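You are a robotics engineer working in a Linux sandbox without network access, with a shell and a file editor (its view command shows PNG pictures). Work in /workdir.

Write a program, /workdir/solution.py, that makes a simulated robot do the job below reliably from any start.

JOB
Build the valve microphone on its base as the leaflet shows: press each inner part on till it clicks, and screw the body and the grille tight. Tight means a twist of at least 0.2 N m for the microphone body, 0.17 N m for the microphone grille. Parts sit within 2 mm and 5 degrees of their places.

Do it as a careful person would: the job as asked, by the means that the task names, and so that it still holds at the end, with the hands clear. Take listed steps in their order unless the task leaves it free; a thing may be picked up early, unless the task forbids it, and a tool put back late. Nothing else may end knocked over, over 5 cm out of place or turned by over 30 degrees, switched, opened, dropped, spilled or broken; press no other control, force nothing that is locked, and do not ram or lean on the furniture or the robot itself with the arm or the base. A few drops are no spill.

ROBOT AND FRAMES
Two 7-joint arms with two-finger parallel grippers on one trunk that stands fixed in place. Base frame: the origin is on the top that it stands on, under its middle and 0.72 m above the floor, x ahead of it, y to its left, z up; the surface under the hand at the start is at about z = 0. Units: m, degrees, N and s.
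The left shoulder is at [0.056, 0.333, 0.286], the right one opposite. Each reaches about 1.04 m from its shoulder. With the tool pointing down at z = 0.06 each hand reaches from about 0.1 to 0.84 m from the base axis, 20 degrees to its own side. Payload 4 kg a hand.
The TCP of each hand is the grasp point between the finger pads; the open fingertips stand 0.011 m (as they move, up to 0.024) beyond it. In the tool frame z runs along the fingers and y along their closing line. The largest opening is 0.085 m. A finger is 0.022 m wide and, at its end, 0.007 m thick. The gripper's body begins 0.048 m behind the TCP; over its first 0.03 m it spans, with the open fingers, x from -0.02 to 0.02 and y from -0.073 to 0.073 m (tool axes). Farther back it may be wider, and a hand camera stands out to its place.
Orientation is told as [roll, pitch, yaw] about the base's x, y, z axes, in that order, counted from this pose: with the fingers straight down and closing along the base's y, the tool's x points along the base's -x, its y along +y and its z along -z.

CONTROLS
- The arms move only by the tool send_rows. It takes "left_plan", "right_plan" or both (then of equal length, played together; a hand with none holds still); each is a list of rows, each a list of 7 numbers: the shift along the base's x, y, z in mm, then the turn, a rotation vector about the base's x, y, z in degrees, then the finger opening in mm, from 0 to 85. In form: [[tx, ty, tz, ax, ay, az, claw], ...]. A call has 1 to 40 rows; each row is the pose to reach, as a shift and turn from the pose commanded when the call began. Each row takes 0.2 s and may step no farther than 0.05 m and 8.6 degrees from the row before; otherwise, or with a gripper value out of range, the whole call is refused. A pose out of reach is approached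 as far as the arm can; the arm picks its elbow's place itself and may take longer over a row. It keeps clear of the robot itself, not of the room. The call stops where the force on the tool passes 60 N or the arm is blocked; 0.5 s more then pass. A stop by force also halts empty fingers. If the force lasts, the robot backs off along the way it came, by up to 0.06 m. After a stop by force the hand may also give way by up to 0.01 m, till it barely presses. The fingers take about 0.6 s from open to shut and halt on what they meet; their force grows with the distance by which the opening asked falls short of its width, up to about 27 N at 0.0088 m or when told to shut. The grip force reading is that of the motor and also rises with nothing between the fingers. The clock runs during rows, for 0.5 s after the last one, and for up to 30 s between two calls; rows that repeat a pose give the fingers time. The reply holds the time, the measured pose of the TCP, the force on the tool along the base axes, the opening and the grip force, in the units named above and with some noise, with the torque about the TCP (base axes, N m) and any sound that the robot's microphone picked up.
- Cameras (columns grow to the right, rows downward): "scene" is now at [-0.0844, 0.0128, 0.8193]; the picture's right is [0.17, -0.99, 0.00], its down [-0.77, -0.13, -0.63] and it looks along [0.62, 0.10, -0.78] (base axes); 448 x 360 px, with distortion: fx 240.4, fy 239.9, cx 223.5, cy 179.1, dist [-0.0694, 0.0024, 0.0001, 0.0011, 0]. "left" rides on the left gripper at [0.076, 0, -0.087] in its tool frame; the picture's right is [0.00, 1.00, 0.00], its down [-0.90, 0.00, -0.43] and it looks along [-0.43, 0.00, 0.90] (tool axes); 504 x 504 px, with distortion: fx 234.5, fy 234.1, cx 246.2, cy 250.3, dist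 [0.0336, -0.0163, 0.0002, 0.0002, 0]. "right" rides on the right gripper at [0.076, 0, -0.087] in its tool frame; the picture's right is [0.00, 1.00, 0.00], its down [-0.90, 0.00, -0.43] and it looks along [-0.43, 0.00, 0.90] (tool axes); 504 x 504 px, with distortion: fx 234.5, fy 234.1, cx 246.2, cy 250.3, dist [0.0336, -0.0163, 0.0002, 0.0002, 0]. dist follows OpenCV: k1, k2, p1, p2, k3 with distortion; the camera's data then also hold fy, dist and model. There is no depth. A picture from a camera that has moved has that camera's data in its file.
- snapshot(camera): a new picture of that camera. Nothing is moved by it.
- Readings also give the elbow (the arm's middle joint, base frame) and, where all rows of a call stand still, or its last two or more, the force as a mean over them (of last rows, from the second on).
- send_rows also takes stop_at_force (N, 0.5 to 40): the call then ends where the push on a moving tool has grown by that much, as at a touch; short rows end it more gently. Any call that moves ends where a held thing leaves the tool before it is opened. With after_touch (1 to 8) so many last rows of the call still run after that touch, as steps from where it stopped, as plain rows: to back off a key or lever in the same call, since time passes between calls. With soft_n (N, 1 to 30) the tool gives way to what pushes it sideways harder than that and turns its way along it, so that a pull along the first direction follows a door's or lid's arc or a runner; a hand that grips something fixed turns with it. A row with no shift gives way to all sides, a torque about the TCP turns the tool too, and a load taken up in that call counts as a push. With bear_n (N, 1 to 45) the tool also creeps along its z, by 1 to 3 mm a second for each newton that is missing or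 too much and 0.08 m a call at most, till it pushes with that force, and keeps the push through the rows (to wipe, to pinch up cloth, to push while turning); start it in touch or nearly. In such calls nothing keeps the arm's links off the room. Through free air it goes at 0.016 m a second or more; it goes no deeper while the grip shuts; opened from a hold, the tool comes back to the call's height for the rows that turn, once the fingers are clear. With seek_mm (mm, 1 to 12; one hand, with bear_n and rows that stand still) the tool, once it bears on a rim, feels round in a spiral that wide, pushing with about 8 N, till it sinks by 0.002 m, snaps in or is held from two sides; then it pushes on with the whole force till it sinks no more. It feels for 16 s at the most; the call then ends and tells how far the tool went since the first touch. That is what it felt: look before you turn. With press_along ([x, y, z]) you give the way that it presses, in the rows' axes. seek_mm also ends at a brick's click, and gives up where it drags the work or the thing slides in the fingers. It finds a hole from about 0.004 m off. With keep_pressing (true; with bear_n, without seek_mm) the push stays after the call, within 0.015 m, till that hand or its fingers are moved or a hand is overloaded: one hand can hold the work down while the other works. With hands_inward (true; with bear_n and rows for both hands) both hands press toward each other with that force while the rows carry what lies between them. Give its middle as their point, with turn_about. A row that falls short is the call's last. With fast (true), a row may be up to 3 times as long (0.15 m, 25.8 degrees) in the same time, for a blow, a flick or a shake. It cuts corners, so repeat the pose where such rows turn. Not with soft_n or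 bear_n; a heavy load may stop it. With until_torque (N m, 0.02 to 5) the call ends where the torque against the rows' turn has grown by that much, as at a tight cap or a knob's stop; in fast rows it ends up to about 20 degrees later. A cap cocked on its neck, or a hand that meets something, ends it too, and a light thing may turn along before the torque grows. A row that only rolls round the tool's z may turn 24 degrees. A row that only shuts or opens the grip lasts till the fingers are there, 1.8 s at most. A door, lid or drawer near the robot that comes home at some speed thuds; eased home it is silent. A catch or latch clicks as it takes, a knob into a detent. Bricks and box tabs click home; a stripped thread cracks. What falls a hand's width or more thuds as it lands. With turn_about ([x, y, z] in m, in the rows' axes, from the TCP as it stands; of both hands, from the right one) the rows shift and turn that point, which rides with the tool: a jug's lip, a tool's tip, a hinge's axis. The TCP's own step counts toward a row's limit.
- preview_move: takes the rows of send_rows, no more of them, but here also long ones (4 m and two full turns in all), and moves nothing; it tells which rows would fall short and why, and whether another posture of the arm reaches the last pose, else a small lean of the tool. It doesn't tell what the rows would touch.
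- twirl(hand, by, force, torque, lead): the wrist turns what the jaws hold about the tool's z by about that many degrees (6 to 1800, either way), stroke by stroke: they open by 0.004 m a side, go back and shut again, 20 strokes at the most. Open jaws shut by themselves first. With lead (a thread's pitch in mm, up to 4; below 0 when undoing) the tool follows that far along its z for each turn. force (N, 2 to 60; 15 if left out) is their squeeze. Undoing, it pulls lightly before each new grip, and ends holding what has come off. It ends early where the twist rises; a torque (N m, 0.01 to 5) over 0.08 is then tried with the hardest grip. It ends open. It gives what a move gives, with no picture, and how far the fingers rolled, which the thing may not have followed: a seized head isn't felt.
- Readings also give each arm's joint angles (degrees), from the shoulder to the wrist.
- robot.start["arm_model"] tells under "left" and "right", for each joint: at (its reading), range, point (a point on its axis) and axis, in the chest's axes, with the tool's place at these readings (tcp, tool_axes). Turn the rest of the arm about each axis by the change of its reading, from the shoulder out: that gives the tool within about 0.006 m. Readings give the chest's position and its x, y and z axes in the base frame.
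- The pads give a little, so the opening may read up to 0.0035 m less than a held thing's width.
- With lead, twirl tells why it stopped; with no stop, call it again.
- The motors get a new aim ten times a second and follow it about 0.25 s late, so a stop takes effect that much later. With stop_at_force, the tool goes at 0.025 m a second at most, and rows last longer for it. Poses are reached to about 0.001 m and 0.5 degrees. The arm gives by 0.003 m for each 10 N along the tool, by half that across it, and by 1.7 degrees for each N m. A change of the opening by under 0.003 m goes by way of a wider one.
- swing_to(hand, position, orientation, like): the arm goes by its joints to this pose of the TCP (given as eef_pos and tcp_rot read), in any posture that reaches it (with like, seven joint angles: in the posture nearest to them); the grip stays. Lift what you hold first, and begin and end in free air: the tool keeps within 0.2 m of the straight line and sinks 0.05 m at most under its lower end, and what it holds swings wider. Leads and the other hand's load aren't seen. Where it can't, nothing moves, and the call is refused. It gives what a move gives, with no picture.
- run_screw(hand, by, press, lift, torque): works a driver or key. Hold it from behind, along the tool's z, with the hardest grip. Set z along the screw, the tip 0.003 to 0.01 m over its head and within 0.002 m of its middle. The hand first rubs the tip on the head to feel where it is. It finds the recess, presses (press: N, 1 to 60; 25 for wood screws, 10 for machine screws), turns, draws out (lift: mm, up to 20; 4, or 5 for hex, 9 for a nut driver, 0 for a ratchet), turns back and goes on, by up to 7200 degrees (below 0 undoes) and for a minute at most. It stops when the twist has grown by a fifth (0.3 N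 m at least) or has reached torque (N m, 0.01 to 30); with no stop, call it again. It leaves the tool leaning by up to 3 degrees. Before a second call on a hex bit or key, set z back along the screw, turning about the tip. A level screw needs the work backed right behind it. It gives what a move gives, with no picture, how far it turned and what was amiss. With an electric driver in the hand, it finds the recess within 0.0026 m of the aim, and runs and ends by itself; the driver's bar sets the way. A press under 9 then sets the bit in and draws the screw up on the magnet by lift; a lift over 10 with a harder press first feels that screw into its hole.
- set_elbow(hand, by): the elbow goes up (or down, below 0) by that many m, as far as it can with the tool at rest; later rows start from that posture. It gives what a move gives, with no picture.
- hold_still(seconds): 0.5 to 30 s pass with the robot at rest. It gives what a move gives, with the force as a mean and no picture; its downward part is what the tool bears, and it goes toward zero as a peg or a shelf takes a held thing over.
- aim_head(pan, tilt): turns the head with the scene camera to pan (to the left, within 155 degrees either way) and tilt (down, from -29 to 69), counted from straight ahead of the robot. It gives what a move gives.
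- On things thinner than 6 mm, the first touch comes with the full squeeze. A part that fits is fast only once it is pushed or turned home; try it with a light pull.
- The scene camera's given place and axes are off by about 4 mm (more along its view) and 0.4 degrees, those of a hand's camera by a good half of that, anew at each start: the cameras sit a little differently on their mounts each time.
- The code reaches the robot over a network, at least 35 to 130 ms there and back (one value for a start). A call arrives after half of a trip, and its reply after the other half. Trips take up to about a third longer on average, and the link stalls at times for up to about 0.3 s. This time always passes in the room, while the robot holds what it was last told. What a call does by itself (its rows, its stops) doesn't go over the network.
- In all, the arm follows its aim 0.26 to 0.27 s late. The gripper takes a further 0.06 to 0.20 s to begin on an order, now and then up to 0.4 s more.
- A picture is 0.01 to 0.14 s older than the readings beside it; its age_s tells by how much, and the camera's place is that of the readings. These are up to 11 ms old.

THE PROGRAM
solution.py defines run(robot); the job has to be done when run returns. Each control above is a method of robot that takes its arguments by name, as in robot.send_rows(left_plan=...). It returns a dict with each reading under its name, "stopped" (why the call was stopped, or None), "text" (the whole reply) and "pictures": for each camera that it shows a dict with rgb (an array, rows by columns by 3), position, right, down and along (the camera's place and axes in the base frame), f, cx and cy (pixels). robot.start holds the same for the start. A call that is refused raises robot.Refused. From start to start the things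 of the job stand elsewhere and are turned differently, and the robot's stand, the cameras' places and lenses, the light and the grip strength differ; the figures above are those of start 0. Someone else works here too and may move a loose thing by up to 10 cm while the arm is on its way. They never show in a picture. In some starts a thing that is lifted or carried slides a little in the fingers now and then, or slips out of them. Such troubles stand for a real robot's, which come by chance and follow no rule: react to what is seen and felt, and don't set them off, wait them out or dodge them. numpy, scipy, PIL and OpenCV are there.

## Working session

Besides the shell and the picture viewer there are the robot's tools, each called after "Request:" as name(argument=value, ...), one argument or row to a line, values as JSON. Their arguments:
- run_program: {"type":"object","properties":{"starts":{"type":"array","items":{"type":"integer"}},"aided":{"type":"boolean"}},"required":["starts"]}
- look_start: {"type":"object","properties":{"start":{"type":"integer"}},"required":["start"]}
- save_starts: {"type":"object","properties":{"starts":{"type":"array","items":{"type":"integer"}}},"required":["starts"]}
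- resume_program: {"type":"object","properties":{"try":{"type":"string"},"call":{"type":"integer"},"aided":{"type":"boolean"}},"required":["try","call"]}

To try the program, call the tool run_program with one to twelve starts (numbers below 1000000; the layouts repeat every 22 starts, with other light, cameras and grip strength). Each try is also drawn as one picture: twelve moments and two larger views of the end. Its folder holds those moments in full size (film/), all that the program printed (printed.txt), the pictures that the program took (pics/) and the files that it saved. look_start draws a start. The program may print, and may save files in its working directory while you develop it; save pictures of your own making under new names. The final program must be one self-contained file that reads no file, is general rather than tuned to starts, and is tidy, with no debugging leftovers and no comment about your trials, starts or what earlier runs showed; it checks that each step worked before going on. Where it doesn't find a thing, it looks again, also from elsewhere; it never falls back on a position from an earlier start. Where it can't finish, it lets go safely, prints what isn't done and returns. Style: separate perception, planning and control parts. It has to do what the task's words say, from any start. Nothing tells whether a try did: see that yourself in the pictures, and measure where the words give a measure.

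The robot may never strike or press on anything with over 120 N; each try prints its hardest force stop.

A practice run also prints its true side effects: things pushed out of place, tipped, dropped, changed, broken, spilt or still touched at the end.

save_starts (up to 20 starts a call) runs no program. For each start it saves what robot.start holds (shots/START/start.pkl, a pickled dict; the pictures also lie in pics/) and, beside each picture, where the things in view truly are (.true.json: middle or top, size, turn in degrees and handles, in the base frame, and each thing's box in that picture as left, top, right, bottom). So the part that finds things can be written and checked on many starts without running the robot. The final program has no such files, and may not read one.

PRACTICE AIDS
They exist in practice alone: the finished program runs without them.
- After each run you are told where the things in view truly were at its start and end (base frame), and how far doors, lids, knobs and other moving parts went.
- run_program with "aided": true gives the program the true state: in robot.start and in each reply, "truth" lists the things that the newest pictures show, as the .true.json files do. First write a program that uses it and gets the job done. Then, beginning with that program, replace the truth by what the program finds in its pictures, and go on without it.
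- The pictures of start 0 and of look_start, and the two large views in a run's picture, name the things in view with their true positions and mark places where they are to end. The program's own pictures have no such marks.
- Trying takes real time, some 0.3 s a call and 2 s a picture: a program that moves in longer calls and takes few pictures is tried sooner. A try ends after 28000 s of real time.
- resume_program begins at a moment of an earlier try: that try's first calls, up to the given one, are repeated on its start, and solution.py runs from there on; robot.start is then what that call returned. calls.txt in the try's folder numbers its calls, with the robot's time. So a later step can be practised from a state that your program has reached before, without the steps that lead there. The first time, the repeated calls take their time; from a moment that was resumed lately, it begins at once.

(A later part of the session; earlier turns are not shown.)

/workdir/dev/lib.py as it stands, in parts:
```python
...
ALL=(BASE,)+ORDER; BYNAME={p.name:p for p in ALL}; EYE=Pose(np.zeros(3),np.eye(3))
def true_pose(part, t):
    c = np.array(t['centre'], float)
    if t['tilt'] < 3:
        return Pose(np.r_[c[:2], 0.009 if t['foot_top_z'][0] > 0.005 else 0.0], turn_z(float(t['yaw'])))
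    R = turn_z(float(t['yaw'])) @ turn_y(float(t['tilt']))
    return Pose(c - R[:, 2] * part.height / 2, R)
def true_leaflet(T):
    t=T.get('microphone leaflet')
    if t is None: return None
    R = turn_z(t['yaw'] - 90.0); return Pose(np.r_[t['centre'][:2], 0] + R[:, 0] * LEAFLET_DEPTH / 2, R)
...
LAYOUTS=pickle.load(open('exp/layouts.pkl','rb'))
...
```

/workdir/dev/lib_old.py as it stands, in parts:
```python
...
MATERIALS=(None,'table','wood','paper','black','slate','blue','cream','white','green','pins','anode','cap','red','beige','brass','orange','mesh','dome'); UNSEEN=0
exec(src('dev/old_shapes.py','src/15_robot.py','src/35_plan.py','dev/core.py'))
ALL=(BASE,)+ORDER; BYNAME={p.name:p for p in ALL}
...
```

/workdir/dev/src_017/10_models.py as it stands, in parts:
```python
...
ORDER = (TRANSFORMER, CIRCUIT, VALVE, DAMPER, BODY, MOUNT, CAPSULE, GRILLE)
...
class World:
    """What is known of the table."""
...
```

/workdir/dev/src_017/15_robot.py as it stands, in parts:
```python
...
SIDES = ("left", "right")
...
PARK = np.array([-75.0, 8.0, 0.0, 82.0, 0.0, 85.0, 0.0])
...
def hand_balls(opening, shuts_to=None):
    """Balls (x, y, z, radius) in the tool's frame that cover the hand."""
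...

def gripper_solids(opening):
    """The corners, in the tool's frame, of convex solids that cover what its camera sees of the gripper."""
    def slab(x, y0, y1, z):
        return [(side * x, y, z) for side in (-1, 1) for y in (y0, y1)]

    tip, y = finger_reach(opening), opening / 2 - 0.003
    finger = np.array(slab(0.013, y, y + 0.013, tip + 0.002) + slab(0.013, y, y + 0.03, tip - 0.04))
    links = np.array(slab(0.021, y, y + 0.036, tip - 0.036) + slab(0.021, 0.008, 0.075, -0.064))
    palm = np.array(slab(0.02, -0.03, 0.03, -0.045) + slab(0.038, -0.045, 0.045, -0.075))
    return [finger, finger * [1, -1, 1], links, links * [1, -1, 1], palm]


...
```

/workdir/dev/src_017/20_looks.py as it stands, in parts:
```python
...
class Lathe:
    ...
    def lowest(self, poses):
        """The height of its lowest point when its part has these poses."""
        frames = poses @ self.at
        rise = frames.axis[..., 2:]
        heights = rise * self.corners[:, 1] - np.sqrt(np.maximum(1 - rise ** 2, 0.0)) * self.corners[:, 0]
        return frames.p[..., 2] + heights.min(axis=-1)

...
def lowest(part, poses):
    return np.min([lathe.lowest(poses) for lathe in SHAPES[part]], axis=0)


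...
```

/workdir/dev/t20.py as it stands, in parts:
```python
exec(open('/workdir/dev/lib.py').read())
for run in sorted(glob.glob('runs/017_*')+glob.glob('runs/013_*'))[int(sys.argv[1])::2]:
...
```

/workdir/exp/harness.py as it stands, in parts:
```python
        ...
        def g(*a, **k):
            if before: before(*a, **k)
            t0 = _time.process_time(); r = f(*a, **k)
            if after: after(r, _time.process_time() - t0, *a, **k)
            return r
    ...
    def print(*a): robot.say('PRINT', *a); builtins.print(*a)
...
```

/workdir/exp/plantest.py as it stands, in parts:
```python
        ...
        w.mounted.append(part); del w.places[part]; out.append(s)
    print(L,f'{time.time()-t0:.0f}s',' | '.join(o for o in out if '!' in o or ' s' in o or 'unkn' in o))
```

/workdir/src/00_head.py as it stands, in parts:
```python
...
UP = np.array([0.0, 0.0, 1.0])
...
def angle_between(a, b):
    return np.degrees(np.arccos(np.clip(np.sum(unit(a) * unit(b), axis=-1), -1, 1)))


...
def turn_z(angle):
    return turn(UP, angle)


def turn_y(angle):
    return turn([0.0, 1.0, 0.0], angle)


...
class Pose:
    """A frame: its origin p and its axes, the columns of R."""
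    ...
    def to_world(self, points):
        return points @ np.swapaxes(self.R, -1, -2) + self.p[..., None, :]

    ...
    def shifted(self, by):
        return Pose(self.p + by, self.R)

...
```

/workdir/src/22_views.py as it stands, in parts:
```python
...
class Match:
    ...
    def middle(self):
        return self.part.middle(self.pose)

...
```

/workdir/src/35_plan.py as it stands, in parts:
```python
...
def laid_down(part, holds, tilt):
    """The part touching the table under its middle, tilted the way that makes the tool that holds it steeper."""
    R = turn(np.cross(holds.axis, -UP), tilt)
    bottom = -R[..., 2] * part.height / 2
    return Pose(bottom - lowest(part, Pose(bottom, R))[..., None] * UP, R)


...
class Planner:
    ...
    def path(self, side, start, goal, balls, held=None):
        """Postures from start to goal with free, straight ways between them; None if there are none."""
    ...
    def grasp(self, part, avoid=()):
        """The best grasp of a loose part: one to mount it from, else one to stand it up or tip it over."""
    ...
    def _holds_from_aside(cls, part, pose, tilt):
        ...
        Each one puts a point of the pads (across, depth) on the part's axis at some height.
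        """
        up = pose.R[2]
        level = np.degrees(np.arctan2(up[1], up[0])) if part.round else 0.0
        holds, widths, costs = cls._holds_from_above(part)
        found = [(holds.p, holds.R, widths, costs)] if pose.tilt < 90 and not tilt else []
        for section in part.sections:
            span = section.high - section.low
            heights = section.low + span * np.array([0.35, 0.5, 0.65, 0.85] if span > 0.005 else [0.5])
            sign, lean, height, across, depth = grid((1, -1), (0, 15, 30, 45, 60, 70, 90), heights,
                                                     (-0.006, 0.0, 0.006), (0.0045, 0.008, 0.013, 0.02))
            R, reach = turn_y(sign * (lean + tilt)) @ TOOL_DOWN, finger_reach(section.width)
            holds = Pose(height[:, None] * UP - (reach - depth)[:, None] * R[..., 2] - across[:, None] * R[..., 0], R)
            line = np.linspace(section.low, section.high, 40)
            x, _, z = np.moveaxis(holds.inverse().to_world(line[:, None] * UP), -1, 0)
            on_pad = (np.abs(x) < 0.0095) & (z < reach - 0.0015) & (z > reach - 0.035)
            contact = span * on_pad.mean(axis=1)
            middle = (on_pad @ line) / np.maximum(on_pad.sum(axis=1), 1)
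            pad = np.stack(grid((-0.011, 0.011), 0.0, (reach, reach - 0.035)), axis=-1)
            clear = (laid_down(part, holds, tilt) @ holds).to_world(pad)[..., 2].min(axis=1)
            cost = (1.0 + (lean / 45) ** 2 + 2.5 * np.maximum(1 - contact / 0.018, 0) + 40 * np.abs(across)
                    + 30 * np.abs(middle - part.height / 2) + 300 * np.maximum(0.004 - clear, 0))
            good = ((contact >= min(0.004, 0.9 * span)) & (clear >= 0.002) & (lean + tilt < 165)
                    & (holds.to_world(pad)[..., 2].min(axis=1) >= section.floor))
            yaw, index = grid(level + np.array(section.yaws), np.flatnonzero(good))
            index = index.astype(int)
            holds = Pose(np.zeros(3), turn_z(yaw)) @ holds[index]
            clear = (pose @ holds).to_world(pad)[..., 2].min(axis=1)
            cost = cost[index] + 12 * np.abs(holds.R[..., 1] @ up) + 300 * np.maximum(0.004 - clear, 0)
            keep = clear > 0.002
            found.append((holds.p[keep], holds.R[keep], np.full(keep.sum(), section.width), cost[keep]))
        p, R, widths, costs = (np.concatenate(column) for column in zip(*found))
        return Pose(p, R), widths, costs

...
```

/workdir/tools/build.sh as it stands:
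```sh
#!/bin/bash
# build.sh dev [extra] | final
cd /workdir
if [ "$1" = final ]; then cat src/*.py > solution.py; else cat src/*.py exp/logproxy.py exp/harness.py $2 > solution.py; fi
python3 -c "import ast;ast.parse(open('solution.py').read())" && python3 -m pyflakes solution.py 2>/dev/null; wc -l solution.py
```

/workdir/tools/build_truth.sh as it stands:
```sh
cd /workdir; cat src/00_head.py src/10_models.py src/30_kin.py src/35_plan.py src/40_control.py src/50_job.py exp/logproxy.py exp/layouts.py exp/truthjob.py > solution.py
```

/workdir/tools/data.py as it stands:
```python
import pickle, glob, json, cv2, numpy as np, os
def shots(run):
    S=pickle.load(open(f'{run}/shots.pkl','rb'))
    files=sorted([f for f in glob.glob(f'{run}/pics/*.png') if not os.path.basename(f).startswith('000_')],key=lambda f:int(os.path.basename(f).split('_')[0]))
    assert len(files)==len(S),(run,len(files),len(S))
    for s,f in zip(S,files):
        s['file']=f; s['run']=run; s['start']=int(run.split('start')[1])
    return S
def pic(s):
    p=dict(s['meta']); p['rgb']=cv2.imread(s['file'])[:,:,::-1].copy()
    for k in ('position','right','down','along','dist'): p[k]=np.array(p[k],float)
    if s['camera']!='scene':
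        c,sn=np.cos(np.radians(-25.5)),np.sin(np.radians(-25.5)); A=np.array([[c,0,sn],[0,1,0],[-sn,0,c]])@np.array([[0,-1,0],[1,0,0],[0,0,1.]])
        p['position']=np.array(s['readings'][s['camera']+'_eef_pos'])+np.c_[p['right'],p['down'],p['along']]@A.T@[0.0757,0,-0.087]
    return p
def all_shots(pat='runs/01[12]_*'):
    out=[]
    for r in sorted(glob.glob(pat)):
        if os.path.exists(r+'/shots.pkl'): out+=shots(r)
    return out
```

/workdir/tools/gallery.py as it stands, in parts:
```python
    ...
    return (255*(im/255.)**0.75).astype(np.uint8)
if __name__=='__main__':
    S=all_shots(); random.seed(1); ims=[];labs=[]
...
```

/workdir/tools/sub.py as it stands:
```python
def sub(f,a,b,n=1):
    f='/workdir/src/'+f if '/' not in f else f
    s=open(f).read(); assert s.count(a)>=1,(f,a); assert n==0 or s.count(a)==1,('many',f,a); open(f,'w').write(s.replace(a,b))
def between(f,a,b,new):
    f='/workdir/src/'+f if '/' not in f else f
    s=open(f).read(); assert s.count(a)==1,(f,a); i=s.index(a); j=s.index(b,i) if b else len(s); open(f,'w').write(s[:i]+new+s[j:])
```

```bash
cd /workdir; cat > dev/t21.py <<'E'
exec(open('/workdir/dev/lib.py').read())
import multiprocessing as mp
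def world_of(L):
    T=LAYOUTS[L]; w=World(); w.leaflet=true_leaflet(T)
    for p in ALL:
        if p.name in T:
            pose=true_pose(p,T[p.name])
            if pose.tilt>3: pose=pose.shifted(-lowest(p,pose)*UP)
            w.places[p]=pose
    return w
def one(a):
    L,mode=a; out=[]
    for part in ORDER:
        w=world_of(L)
        if part not in w.places: continue
        for p in ORDER[:ORDER.index(part)]: w.places.pop(p,None); w.mounted.append(p)
        if mode!='own':
            rng=np.random.default_rng(L); R=turn_z(rng.uniform(0,360))@turn_y(float(mode)); c=part.middle(w.places[part])*[1,1,0]
            pose=Pose(c-R[:,2]*part.height/2,R); w.places[part]=pose.shifted(-lowest(part,pose)*UP)
        elif w.places[part].tilt<4: continue
        pl=Planner(w,lambda:{s:PARK for s in SIDES},lambda pts:(pts[...,0]>0.05)&(pts[...,0]<0.95)&(np.abs(pts[...,1])<0.6))
        t0=time.time(); g=pl.grasp(part)
        out.append(f"{part.name.split()[-1][:5]}:"+('NONE' if g is None else f"{g.side[0]} c{g.cost:.0f} s{angle_between(g.hold.axis,-UP):.0f} t{g.tilt:.0f}")+f" {time.time()-t0:.0f}s")
    return f"L{L} {mode} "+' | '.join(out)
if __name__=='__main__':
    with mp.Pool(4) as P:
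        for r in P.imap(one,[(L,m) for m in sys.argv[1].split(',') for L in range(0,22,int(sys.argv[2]))]):
            if ':' in r: print(r,flush=True)
E
nproc; python3 dev/t21.py own 1; python3 dev/t21.py 180,90 3
```

```text
2
L2 own dampe:r c1 s0 t0 0s
L3 own trans:l c5 s60 t0 1s
L4 own trans:r c1 s0 t0 1s | board:r c2 s0 t0 0s
L5 own mount:l c5 s30 t0 0s
L7 own body:l c5 s60 t0 1s
L9 own valve:r c7 s60 t0 1s
L13 own mount:r c1 s0 t0 0s
L16 own trans:l c6 s70 t0 1s
L17 own body:l c6 s70 t0 1s | mount:r c7 s45 t0 0s
L18 own mount:r c2 s0 t0 0s
L19 own dampe:r c2 s0 t0 0s | mount:l c5 s30 t0 0s
L20 own trans:l c2 s15 t0 0s | body:r c7 s90 t0 1s
L21 own mount:l c1 s0 t0 0s
L0 180 trans:l c7 s100 t55 4s | board:l c7 s135 t90 0s | valve:l c15 s100 t55 2s | dampe:r c7 s105 t90 0s | body:l c6 s125 t55 19s | mount:l c6 s135 t90 4s | capsu:l c7 s125 t55 2s | grill:l c6 s125 t55 6s
L3 180 trans:l c6 s125 t55 6s | board:l c6 s135 t90 1s | valve:l c6 s125 t55 16s | dampe:NONE 1s | body:r c6 s115 t55 17s | mount:r c9 s135 t90 7s | capsu:l c11 s125 t55 5s | grill:r c6 s125 t55 10s
L6 180 trans:l c6 s150 t90 32s | board:l c6 s135 t90 0s | valve:l c9 s125 t55 23s | dampe:l c11 s105 t90 1s | body:l c6 s125 t55 12s | mount:r c7 s135 t90 3s | capsu:l c7 s125 t55 2s | grill:l c6 s125 t55 11s
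L9 180 trans:l c11 s125 t55 30s | board:l c6 s135 t90 0s | valve:l c7 s125 t55 22s | dampe:l c7 s105 t90 0s | body:l c7 s125 t55 6s | mount:l c7 s160 t90 3s | capsu:l c8 s100 t55 1s | grill:r c7 s125 t55 7s
L12 180 trans:l c7 s125 t55 10s | board:l c6 s135 t90 1s | valve:l c7 s125 t55 10s | dampe:NONE 1s | body:r c6 s125 t55 12s | mount:r c6 s135 t90 4s | capsu:NONE 5s | grill:r c6 s125 t55 14s
L15 180 trans:l c7 s125 t55 5s | board:l c7 s135 t90 0s | valve:r c6 s125 t55 10s | dampe:r c10 s105 t90 1s | body:r c6 s125 t55 19s | mount:r c6 s135 t90 2s | capsu:r c8 s125 t55 3s | grill:r c6 s125 t55 10s
L18 180 trans:l c7 s100 t55 8s | board:r c7 s135 t90 0s | valve:l c7 s125 t55 4s | dampe:NONE 1s | body:l c15 s115 t55 56s | mount:l c6 s135 t90 2s | capsu:l c5 s150 t90 3s | grill:l c6 s125 t55 6s
L21 180 trans:l c10 s125 t55 29s | board:r c7 s135 t90 0s | valve:r c6 s125 t55 3s | dampe:NONE 1s | body:l c7 s125 t55 4s | mount:l c7 s160 t90 4s | capsu:l c5 s160 t90 5s | grill:l c6 s125 t55 10s
L0 90 trans:l c6 s60 t0 1s | board:r c7 s30 t0 0s | valve:NONE 6s | dampe:r c7 s30 t0 0s | body:r c5 s60 t0 1s | mount:l c8 s60 t0 1s | capsu:r c4 s100 t55 8s | grill:r c5 s60 t0 0s
L3 90 trans:l c4 s70 t0 0s | board:l c6 s45 t0 0s | valve:l c6 s45 t0 1s | dampe:r c10 s70 t0 1s | body:r c4 s60 t0 1s | mount:l c8 s60 t0 0s | capsu:r c5 s45 t0 1s | grill:r c4 s45 t0 1s
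L6 90 trans:l c7 s70 t0 3s | board:l c7 s45 t0 0s | valve:r c8 s30 t0 1s | dampe:l c3 s85 t55 11s | body:r c6 s70 t0 1s | mount:r c5 s85 t55 9s | capsu:l c8 s45 t0 2s | grill:r c5 s60 t0 2s
L9 90 trans:r c10 s70 t0 2s | board:l c11 s70 t0 1s | valve:l c3 s100 t55 10s | dampe:l c5 s100 t55 1s | body:r c6 s60 t0 2s | mount:l c7 s70 t0 0s | capsu:l c6 s70 t0 1s | grill:l c5 s70 t0 1s
L12 90 trans:r c9 s115 t55 22s | board:l c6 s45 t0 0s | valve:l c7 s70 t0 0s | dampe:r c3 s85 t55 4s | body:l c7 s70 t0 3s | mount:r c7 s60 t0 0s | capsu:l c7 s85 t55 2s | grill:r c5 s45 t0 0s
L15 90 trans:r c5 s45 t0 0s | board:l c7 s70 t0 0s | valve:l c7 s70 t0 1s | dampe:l c7 s70 t0 0s | body:r c4 s45 t0 1s | mount:r c7 s45 t0 0s | capsu:l c3 s85 t55 4s | grill:l c5 s70 t0 0s
L18 90 trans:l c6 s30 t0 1s | board:l c8 s30 t0 0s | valve:l c6 s60 t0 1s | dampe:r c8 s70 t0 1s | body:l c17 s60 t0 9s | mount:r c6 s100 t55 3s | capsu:r c8 s70 t0 2s | grill:r c5 s45 t0 0s
L21 90 trans:r c5 s45 t0 0s | board:r c6 s45 t0 0s | valve:r c6 s70 t0 0s | dampe:r c7 s70 t0 0s | body:l c5 s70 t0 1s | mount:l c7 s70 t0 0s | capsu:l c5 s70 t0 0s | grill:l c5 s45 t0 0s
```

```bash
cd /workdir; python3 - <<'E'
import sys; sys.path.insert(0,'tools')
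from sub import *
f='35_plan.py'
sub(f,'np.array([0.35, 0.5, 0.65, 0.85] if','np.array([0.15, 0.35, 0.5, 0.65, 0.85] if')
sub(f,'''            clear = (laid_down(part, holds, tilt) @ holds).to_world(pad)[..., 2].min(axis=1)
''','''            clear = hand_height(laid_down(part, holds, tilt) @ holds, section.width)
''')
sub(f,'''            clear = (pose @ holds).to_world(pad)[..., 2].min(axis=1)
''','''            clear = hand_height(pose @ holds, section.width)
''')
sub('15_robot.py','''def gripper_solids(''','''def hand_height(tools, opening):
    """The height of the hand's lowest point for each of these tool poses."""
    balls = hand_balls(opening)
    return tools.p[:, 2] + (tools.R[:, 2] @ balls[:, :3].T - balls[:, 3]).min(axis=1)


def gripper_solids(''')
E
sed -i 's/mp.Pool(4)/mp.Pool(2)/' dev/t21.py; python3 dev/t21.py own 1; python3 dev/t21.py 180,90 3
```

```text
L2 own dampe:r c1 s0 t0 0s
L3 own trans:l c5 s60 t0 0s
L4 own trans:r c1 s0 t0 0s | board:r c2 s0 t0 0s
L5 own mount:l c5 s30 t0 0s
L7 own body:l c5 s60 t0 0s
L9 own valve:r c7 s60 t0 0s
L13 own mount:r c1 s0 t0 0s
L16 own trans:l c6 s70 t0 0s
L17 own body:l c6 s70 t0 0s | mount:r c7 s45 t0 0s
L18 own mount:r c2 s0 t0 0s
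L19 own dampe:r c2 s0 t0 0s | mount:l c5 s30 t0 0s
L20 own trans:l c2 s15 t0 0s | body:r c7 s90 t0 1s
L21 own mount:l c1 s0 t0 0s
L0 180 trans:l c8 s100 t55 0s | board:l c7 s135 t90 0s | valve:l c15 s100 t55 0s | dampe:r c7 s120 t90 0s | body:l c6 s125 t55 0s | mount:l c6 s135 t90 0s | capsu:l c7 s125 t55 0s | grill:l c6 s125 t55 0s
L3 180 trans:l c7 s125 t55 0s | board:l c6 s135 t90 0s | valve:l c6 s125 t55 0s | dampe:r c8 s160 t90 0s | body:r c6 s115 t55 0s | mount:r c9 s135 t90 1s | capsu:l c10 s125 t55 0s | grill:r c6 s125 t55 0s
L6 180 trans:l c6 s150 t90 1s | board:l c6 s135 t90 0s | valve:l c9 s125 t55 1s | dampe:l c8 s160 t90 0s | body:l c6 s125 t55 0s | mount:r c7 s135 t90 0s | capsu:l c7 s125 t55 0s | grill:l c6 s125 t55 0s
L9 180 trans:l c11 s125 t55 0s | board:l c6 s135 t90 0s | valve:l c7 s125 t55 0s | dampe:l c7 s120 t90 0s | body:l c7 s125 t55 0s | mount:l c7 s160 t90 0s | capsu:r c8 s125 t55 0s | grill:r c7 s125 t55 0s
L12 180 trans:l c8 s125 t55 0s | board:l c6 s135 t90 0s | valve:l c7 s125 t55 0s | dampe:r c8 s160 t90 0s | body:r c6 s125 t55 0s | mount:r c6 s135 t90 0s | capsu:NONE 1s | grill:r c6 s125 t55 0s
L15 180 trans:l c7 s125 t55 0s | board:l c7 s135 t90 0s | valve:r c6 s125 t55 0s | dampe:l c7 s160 t90 0s | body:r c6 s125 t55 0s | mount:r c6 s135 t90 0s | capsu:r c8 s125 t55 0s | grill:r c6 s125 t55 0s
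L18 180 trans:l c7 s100 t55 0s | board:r c7 s135 t90 0s | valve:l c7 s125 t55 0s | dampe:l c7 s160 t90 0s | body:l c15 s115 t55 14s | mount:l c6 s135 t90 0s | capsu:l c5 s150 t90 0s | grill:l c6 s125 t55 0s
L21 180 trans:l c10 s125 t55 1s | board:r c7 s135 t90 0s | valve:r c6 s125 t55 0s | dampe:r c7 s160 t90 0s | body:l c7 s125 t55 1s | mount:l c7 s160 t90 0s | capsu:l c5 s160 t90 0s | grill:l c6 s125 t55 0s
L0 90 trans:l c6 s60 t0 0s | board:r c7 s30 t0 0s | valve:NONE 0s | dampe:r c7 s30 t0 0s | body:r c5 s60 t0 0s | mount:l c8 s60 t0 0s | capsu:r c4 s100 t55 1s | grill:r c5 s60 t0 0s
L3 90 trans:l c4 s70 t0 0s | board:l c6 s45 t0 0s | valve:l c6 s45 t0 0s | dampe:r c10 s70 t0 0s | body:r c4 s60 t0 0s | mount:l c8 s60 t0 0s | capsu:r c5 s45 t0 0s | grill:r c4 s45 t0 0s
L6 90 trans:l c7 s70 t0 1s | board:l c7 s45 t0 0s | valve:r c8 s30 t0 0s | dampe:l c3 s85 t55 0s | body:r c6 s70 t0 0s | mount:r c5 s85 t55 0s | capsu:l c8 s45 t0 1s | grill:r c6 s60 t0 0s
L9 90 trans:r c11 s70 t0 0s | board:l c11 s70 t0 0s | valve:l c3 s100 t55 0s | dampe:l c5 s100 t55 0s | body:r c6 s60 t0 1s | mount:l c7 s70 t0 0s | capsu:l c6 s70 t0 1s | grill:l c5 s70 t0 0s
L12 90 trans:r c9 s115 t55 1s | board:l c6 s45 t0 0s | valve:l c7 s70 t0 0s | dampe:r c3 s85 t55 0s | body:r c6 s70 t0 2s | mount:r c7 s60 t0 0s | capsu:l c7 s85 t55 2s | grill:r c5 s45 t0 0s
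L15 90 trans:r c5 s45 t0 0s | board:l c7 s70 t0 0s | valve:l c7 s70 t0 0s | dampe:l c7 s70 t0 0s | body:r c4 s45 t0 0s | mount:r c7 s45 t0 0s | capsu:l c3 s85 t55 0s | grill:l c5 s70 t0 0s
L18 90 trans:l c6 s30 t0 0s | board:l c8 s30 t0 0s | valve:l c6 s60 t0 0s | dampe:r c8 s70 t0 0s | body:l c17 s60 t0 3s | mount:r c6 s100 t55 1s | capsu:r c8 s70 t0 1s | grill:r c5 s45 t0 0s
L21 90 trans:r c5 s45 t0 0s | board:r c6 s45 t0 0s | valve:r c6 s70 t0 0s | dampe:r c7 s70 t0 0s | body:l c5 s70 t0 0s | mount:l c7 s70 t0 0s | capsu:l c5 s70 t0 0s | grill:l c5 s45 t0 0s
```

```bash
cd /workdir; tools/build.sh dev; python3 dev/smoke.py | tail -5; du -sh runs; df -h /workdir | tail -1
```

```text
2126 solution.py
25 t=0.0 swing_to r   p=[0.25885066135130896,-0.6673533367304194,0.4385652600601828] r=[-14.90914479548283,6.036757901382613,106.66173645178196] F=[0.
26 t=0.0 swing_to r   p=[0.16348588172668282,-0.716214568470044,0.3941825442670575] r=[1.1715238960012688e-16,4.999999999999994,105.0] F=[0.1,-0.2,0.4
# PRINT Not mounted: output transformer, round circuit board, microphone valve, valve damper, microphone body, capsule mount, microphone capsule, micr
# cpu 8.2

921M	runs
/dev/vda        252G  2.5G   79G   3% /
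```

Request:
run_program(
  starts=[134,135,115,116,118,119,120,121,123,124,126],
  aided=true,
)

```text
start 134: the program ran to its end; ended at 855 s after 347 calls; force stops 0; side effects: none; picture: runs/018_start134/film.png
truly, at the start (base frame, m): microphone base middle [0.575, -0.097, 0.018], turned -174.0 degrees; output transformer middle [0.457, -0.514, 0.017], turned 119.0 degrees; round circuit board middle [0.453, -0.415, 0.019], turned -72.0 degrees; microphone valve middle [0.456, -0.25, 0.027], turned -173.0 degrees; valve damper middle [0.386, -0.416, 0.012], turned -110.0 degrees; microphone body middle [0.349, 0.029, 0.057], turned 134.0 degrees; capsule mount middle [0.46, 0.152, 0.02], turned -11.0 degrees; microphone capsule middle [0.341, 0.255, 0.024], turned 56.0 degrees; microphone grille middle [0.595, 0.158, 0.037], turned -87.0 degrees; microphone insides board middle [0.48, -0.39, 0.009], turned 90.0 degrees; microphone shell board middle [0.48, 0.23, 0.01], turned 90.0 degrees; microphone leaflet middle [0.178, -0.045, 0.133], turned 86.0 degrees
truly, at the end (base frame, m): microphone base middle [0.575, -0.097, 0.018], turned -174.0 degrees; microphone valve middle [0.575, -0.097, 0.091], turned -128.0 degrees; microphone body middle [0.575, -0.097, 0.082], turned 89.0 degrees; capsule mount middle [0.575, -0.097, 0.143], turned -9.0 degrees; microphone capsule middle [0.575, -0.097, 0.169], turned 27.0 degrees; microphone grille middle [0.575, -0.097, 0.166], turned -98.0 degrees
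The microphone is built.

start 135: the program ran to its end; ended at 2102 s after 894 calls; force stops 0; side effects: none; picture: runs/018_start135/film.png
truly, at the start (base frame, m): microphone base middle [0.189, 0.127, 0.018], turned 25.0 degrees; output transformer middle [0.184, 0.501, 0.015], turned -5.0 degrees; round circuit board middle [0.311, 0.526, 0.01], turned 38.0 degrees; microphone valve middle [0.177, 0.315, 0.036], turned -105.0 degrees; valve damper middle [0.13, 0.272, 0.008], turned 161.0 degrees; microphone body middle [0.297, -0.253, 0.066], turned 39.0 degrees; capsule mount middle [0.076, -0.237, 0.011], turned 46.0 degrees; microphone capsule middle [0.143, -0.347, 0.024], turned 100.0 degrees; microphone grille middle [0.224, -0.037, 0.037], turned 171.0 degrees; microphone leaflet middle [0.547, 0.13, 0.133], turned -95.0 degrees; microphone insides board middle [0.22, 0.39, 0.009], turned -90.0 degrees; microphone shell board middle [0.213, -0.226, 0.01], turned -89.0 degrees
truly, at the end (base frame, m): microphone base middle [0.189, 0.127, 0.018], turned 25.0 degrees; output transformer middle [0.189, 0.127, 0.042], turned -100.0 degrees; round circuit board middle [0.189, 0.127, 0.062], turned -25.0 degrees; microphone valve middle [0.189, 0.127, 0.091], turned -135.0 degrees; valve damper middle [0.189, 0.127, 0.114], turned -138.0 degrees; microphone body middle [0.189, 0.127, 0.082], turned 69.0 degrees; capsule mount middle [0.189, 0.127, 0.143], turned 18.0 degrees; microphone capsule middle [0.39, -0.239, 0.007], turned 99.0 degrees; microphone grille middle [0.224, -0.037, 0.037], turned 171.0 degrees; microphone shell board middle [0.213, -0.226, 0.01], turned -89.0 degrees; microphone leaflet middle [0.547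, 0.13, 0.133], turned -95.0 degrees
Trying again: the microphone capsule could not be taken from above.
Trying again: no hand can take the microphone capsule.
Trying again: no hand can take the microphone capsule.
Trying again: no hand can take the microphone capsule.
Trying again: no hand can take the microphone capsule.
CRASH SystemExit('dev time cap')

start 115: the program ran to its end; ended at 918 s after 375 calls; force stops 0; side effects: none; picture: runs/018_start115/film.png
truly, at the start (base frame, m): microphone base middle [0.473, 0.116, 0.018], turned 177.0 degrees; output transformer middle [0.272, -0.142, 0.026], turned -62.0 degrees; round circuit board middle [0.371, 0.005, 0.01], turned 123.0 degrees; microphone valve middle [0.298, 0.079, 0.027], turned -143.0 degrees; valve damper middle [0.482, -0.206, 0.008], turned 127.0 degrees; microphone body middle [0.8, 0.233, 0.057], turned -20.0 degrees; capsule mount middle [0.794, 0.377, 0.015], turned 31.0 degrees; microphone capsule middle [0.675, 0.129, 0.024], turned 92.0 degrees; microphone grille middle [0.627, 0.204, 0.037], turned 66.0 degrees; microphone leaflet middle [0.279, 0.283, 0.133], turned 51.0 degrees; microphone insides board middle [0.246, -0.147, 0.009], turned 37.0 degrees
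truly, at the end (base frame, m): microphone base middle [0.473, 0.117, 0.018], turned 177.0 degrees; microphone body middle [0.473, 0.117, 0.082], turned -33.0 degrees; microphone grille middle [0.473, 0.117, 0.166], turned 40.0 degrees
Trying again: the capsule mount slipped out of the fingers.
The microphone is built.

start 116: the program ran to its end; ended at 1458 s after 623 calls; force stops 0; side effects: none; picture: runs/018_start116/film.png
truly, at the start (base frame, m): microphone base middle [0.596, 0.131, 0.018], turned 4.0 degrees; output transformer middle [0.67, -0.002, 0.017], turned -41.0 degrees; round circuit board middle [0.765, 0.288, 0.01], turned 116.0 degrees; microphone valve middle [0.578, 0.019, 0.027], turned -60.0 degrees; valve damper middle [0.734, 0.132, 0.008], turned -110.0 degrees; microphone body middle [0.351, 0.258, 0.057], turned 176.0 degrees; capsule mount middle [0.173, -0.01, 0.011], turned 133.0 degrees; microphone capsule middle [0.1, 0.155, 0.024], turned -162.0 degrees; microphone grille middle [0.498, 0.299, 0.037], turned 60.0 degrees; microphone leaflet middle [0.541, -0.181, 0.133], turned -167.0 degrees; microphone shell board middle [0.22, 0.13, 0.01], turned 180.0 degrees
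truly, at the end (base frame, m): microphone base middle [0.596, 0.131, 0.018], turned 4.0 degrees; microphone body middle [0.596, 0.131, 0.082], turned 165.0 degrees; capsule mount middle [0.596, 0.131, 0.143], turned 178.0 degrees; microphone capsule middle [0.384, 0.207, 0.007], turned -54.0 degrees; microphone grille middle [0.498, 0.299, 0.037], turned 60.0 degrees
Trying again: the microphone capsule slipped out of the fingers.
Trying again: no hand can take the microphone capsule.
Trying again: no hand can take the microphone capsule.
Trying again: no hand can take the microphone capsule.
Trying again: no hand can take the microphone capsule.
Trying again: the microphone capsule slipped out of the fingers.
Giving up: the microphone capsule could not be mounted.
While clearing up: the left arm was stopped: stopped (right hand): the held thing left the tool; the commanded pose is now the measured one.
Not mounted: microphone capsule, microphone grille.

start 118: the program ran to its end; ended at 1003 s after 417 calls; force stops 0; side effects: none; picture: runs/018_start118/film.png
truly, at the start (base frame, m): microphone base middle [0.425, 0.048, 0.018], turned -16.0 degrees; output transformer middle [0.801, 0.119, 0.026], turned 58.0 degrees; round circuit board middle [0.708, 0.023, 0.01], turned 61.0 degrees; microphone valve middle [0.513, 0.243, 0.027], turned 14.0 degrees; valve damper middle [0.864, 0.141, 0.017], turned -33.0 degrees; microphone body middle [0.476, 0.314, 0.057], turned 148.0 degrees; capsule mount middle [0.24, 0.28, 0.011], turned 102.0 degrees; microphone capsule middle [0.268, -0.002, 0.024], turned -139.0 degrees; microphone grille middle [0.431, 0.216, 0.037], turned -33.0 degrees; microphone leaflet middle [0.603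, -0.197, 0.133], turned 178.0 degrees; microphone shell board middle [0.201, 0.124, 0.01], turned 175.0 degrees
truly, at the end (base frame, m): microphone base middle [0.425, 0.048, 0.018], turned -16.0 degrees; microphone body middle [0.425, 0.048, 0.082], turned 105.0 degrees; capsule mount middle [0.425, 0.048, 0.143], turned 132.0 degrees; microphone grille middle [0.425, 0.048, 0.166], turned -47.0 degrees
The microphone is built.

start 119: the program ran to its end; ended at 829 s after 343 calls; force stops 0; side effects: none; picture: runs/018_start119/film.png
truly, at the start (base frame, m): microphone base middle [0.605, 0.202, 0.018], turned -176.0 degrees; output transformer middle [0.657, 0.06, 0.017], turned -62.0 degrees; round circuit board middle [0.728, 0.342, 0.01], turned -112.0 degrees; microphone valve middle [0.724, 0.089, 0.01], turned -92.0 degrees; valve damper middle [0.825, 0.275, 0.008], turned 179.0 degrees; microphone body middle [0.438, 0.114, 0.057], turned -156.0 degrees; capsule mount middle [0.365, 0.034, 0.011], turned -77.0 degrees; microphone capsule middle [0.525, 0.094, 0.024], turned -149.0 degrees; microphone grille middle [0.482, 0.012, 0.037], turned -66.0 degrees; microphone leaflet middle [0.564, -0.17, 0.133], turned -172.0 degrees; microphone shell board middle [0.254, 0.208, 0.01], turned 167.0 degrees
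truly, at the end (base frame, m): microphone base middle [0.605, 0.202, 0.018], turned -177.0 degrees; microphone body middle [0.605, 0.202, 0.082], turned -142.0 degrees; microphone grille middle [0.605, 0.202, 0.166], turned -50.0 degrees
The microphone is built.

start 120: the program ran to its end; ended at 1012 s after 398 calls; force stops 0; side effects: none; picture: runs/018_start120/film.png
truly, at the start (base frame, m): microphone base middle [0.598, 0.225, 0.018], turned 173.0 degrees; output transformer middle [0.607, 0.073, 0.017], turned -61.0 degrees; round circuit board middle [0.724, 0.08, 0.01], turned -139.0 degrees; microphone valve middle [0.922, 0.252, 0.027], turned 31.0 degrees; valve damper middle [0.907, 0.068, 0.017], turned -87.0 degrees; microphone body middle [0.135, 0.001, 0.057], turned -25.0 degrees; capsule mount middle [0.363, 0.139, 0.011], turned 164.0 degrees; microphone capsule middle [0.128, 0.177, 0.024], turned -61.0 degrees; microphone grille middle [0.193, 0.132, 0.046], turned -14.0 degrees; microphone leaflet middle [0.586, -0.201, 0.133], turned 178.0 degrees; microphone shell board middle [0.218, 0.143, 0.01], turned 178.0 degrees
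truly, at the end (base frame, m): microphone base middle [0.598, 0.225, 0.018], turned 172.0 degrees; microphone body middle [0.598, 0.225, 0.082], turned -51.0 degrees; microphone grille middle [0.598, 0.225, 0.166], turned 34.0 degrees
The microphone is built.

start 121: the program ran to its end; ended at 827 s after 336 calls; force stops 0; side effects: none; picture: runs/018_start121/film.png
truly, at the start (base frame, m): microphone base middle [0.43, -0.059, 0.018], turned 87.0 degrees; output transformer middle [0.408, -0.363, 0.026], turned 61.0 degrees; round circuit board middle [0.613, -0.188, 0.01], turned -164.0 degrees; microphone valve middle [0.362, -0.184, 0.027], turned 62.0 degrees; valve damper middle [0.437, -0.232, 0.008], turned 127.0 degrees; microphone body middle [0.645, 0.281, 0.057], turned -126.0 degrees; capsule mount middle [0.389, 0.302, 0.02], turned 59.0 degrees; microphone capsule middle [0.647, 0.106, 0.024], turned -26.0 degrees; microphone grille middle [0.684, 0.001, 0.037], turned 110.0 degrees; microphone shell board middle [0.464, 0.245, 0.01], turned 89.0 degrees; microphone leaflet middle [0.185, 0.003, 0.133], turned 87.0 degrees; microphone insides board middle [0.481, -0.409, 0.009], turned 92.0 degrees
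truly, at the end (base frame, m): microphone base middle [0.43, -0.059, 0.018], turned 87.0 degrees; microphone body middle [0.43, -0.059, 0.082], turned -170.0 degrees; microphone grille middle [0.43, -0.059, 0.166], turned 100.0 degrees
The microphone is built.

start 123: the program ran to its end; ended at 911 s after 367 calls; force stops 0; side effects: none; picture: runs/018_start123/film.png
truly, at the start (base frame, m): microphone base middle [0.244, 0.001, 0.018], turned -87.0 degrees; output transformer middle [0.217, 0.146, 0.017], turned 173.0 degrees; round circuit board middle [0.085, 0.144, 0.01], turned 141.0 degrees; microphone valve middle [0.113, -0.049, 0.027], turned 94.0 degrees; valve damper middle [0.225, 0.242, 0.017], turned 147.0 degrees; microphone body middle [0.202, -0.149, 0.057], turned 65.0 degrees; capsule mount middle [0.312, -0.28, 0.015], turned 6.0 degrees; microphone capsule middle [0.224, -0.34, 0.033], turned -116.0 degrees; microphone grille middle [0.299, -0.406, 0.046], turned 20.0 degrees; microphone leaflet middle [0.498, 0.061, 0.133], turned -103.0 degrees; microphone shell board middle [0.231, -0.361, 0.01], turned -74.0 degrees; microphone insides board middle [0.218, 0.318, 0.009], turned -92.0 degrees
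truly, at the end (base frame, m): microphone base middle [0.244, 0.001, 0.018], turned -86.0 degrees; microphone body middle [0.244, 0.001, 0.082], turned 99.0 degrees; microphone grille middle [0.244, 0.001, 0.166], turned 115.0 degrees
The microphone is built.

start 124: the program ran to its end; ended at 851 s after 336 calls; force stops 0; side effects: none; picture: runs/018_start124/film.png
truly, at the start (base frame, m): microphone base middle [0.567, 0.277, 0.018], turned -153.0 degrees; output transformer middle [0.92, 0.035, 0.017], turned -107.0 degrees; round circuit board middle [0.808, 0.271, 0.01], turned -69.0 degrees; microphone valve middle [0.695, 0.18, 0.027], turned 7.0 degrees; valve damper middle [0.595, 0.142, 0.008], turned 155.0 degrees; microphone body middle [0.426, 0.022, 0.057], turned 25.0 degrees; capsule mount middle [0.293, 0.067, 0.02], turned -133.0 degrees; microphone capsule middle [0.282, 0.002, 0.024], turned -7.0 degrees; microphone grille middle [0.338, 0.26, 0.037], turned 85.0 degrees; microphone shell board middle [0.22, 0.13, 0.01], turned 180.0 degrees; microphone leaflet middle [0.571, -0.188, 0.133], turned -164.0 degrees
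truly, at the end (base frame, m): microphone base middle [0.567, 0.277, 0.018], turned -153.0 degrees; microphone body middle [0.567, 0.277, 0.082], turned 41.0 degrees; microphone grille middle [0.567, 0.277, 0.166], turned 116.0 degrees
The microphone is built.

start 126: the program ran to its end; ended at 907 s after 364 calls; force stops 0; side effects: none; picture: runs/018_start126/film.png
truly, at the start (base frame, m): microphone base middle [0.469, 0.028, 0.018], turned 139.0 degrees; output transformer middle [0.157, -0.081, 0.015], turned -140.0 degrees; round circuit board middle [0.297, 0.021, 0.01], turned 11.0 degrees; microphone valve middle [0.355, -0.181, 0.027], turned -73.0 degrees; valve damper middle [0.353, -0.029, 0.008], turned -24.0 degrees; microphone body middle [0.589, 0.102, 0.057], turned -21.0 degrees; capsule mount middle [0.736, 0.119, 0.011], turned -123.0 degrees; microphone capsule middle [0.617, 0.03, 0.024], turned 47.0 degrees; microphone grille middle [0.522, 0.172, 0.037], turned 19.0 degrees; microphone leaflet middle [0.218, 0.192, 0.133], turned 46.0 degrees; microphone insides board middle [0.202, -0.196, 0.009], turned 42.0 degrees; microphone shell board middle [0.643, 0.268, 0.01], turned 53.0 degrees
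truly, at the end (base frame, m): microphone base middle [0.469, 0.028, 0.018], turned 139.0 degrees; microphone body middle [0.469, 0.028, 0.082], turned -17.0 degrees; microphone grille middle [0.469, 0.028, 0.166], turned -7.0 degrees
The microphone is built.
```

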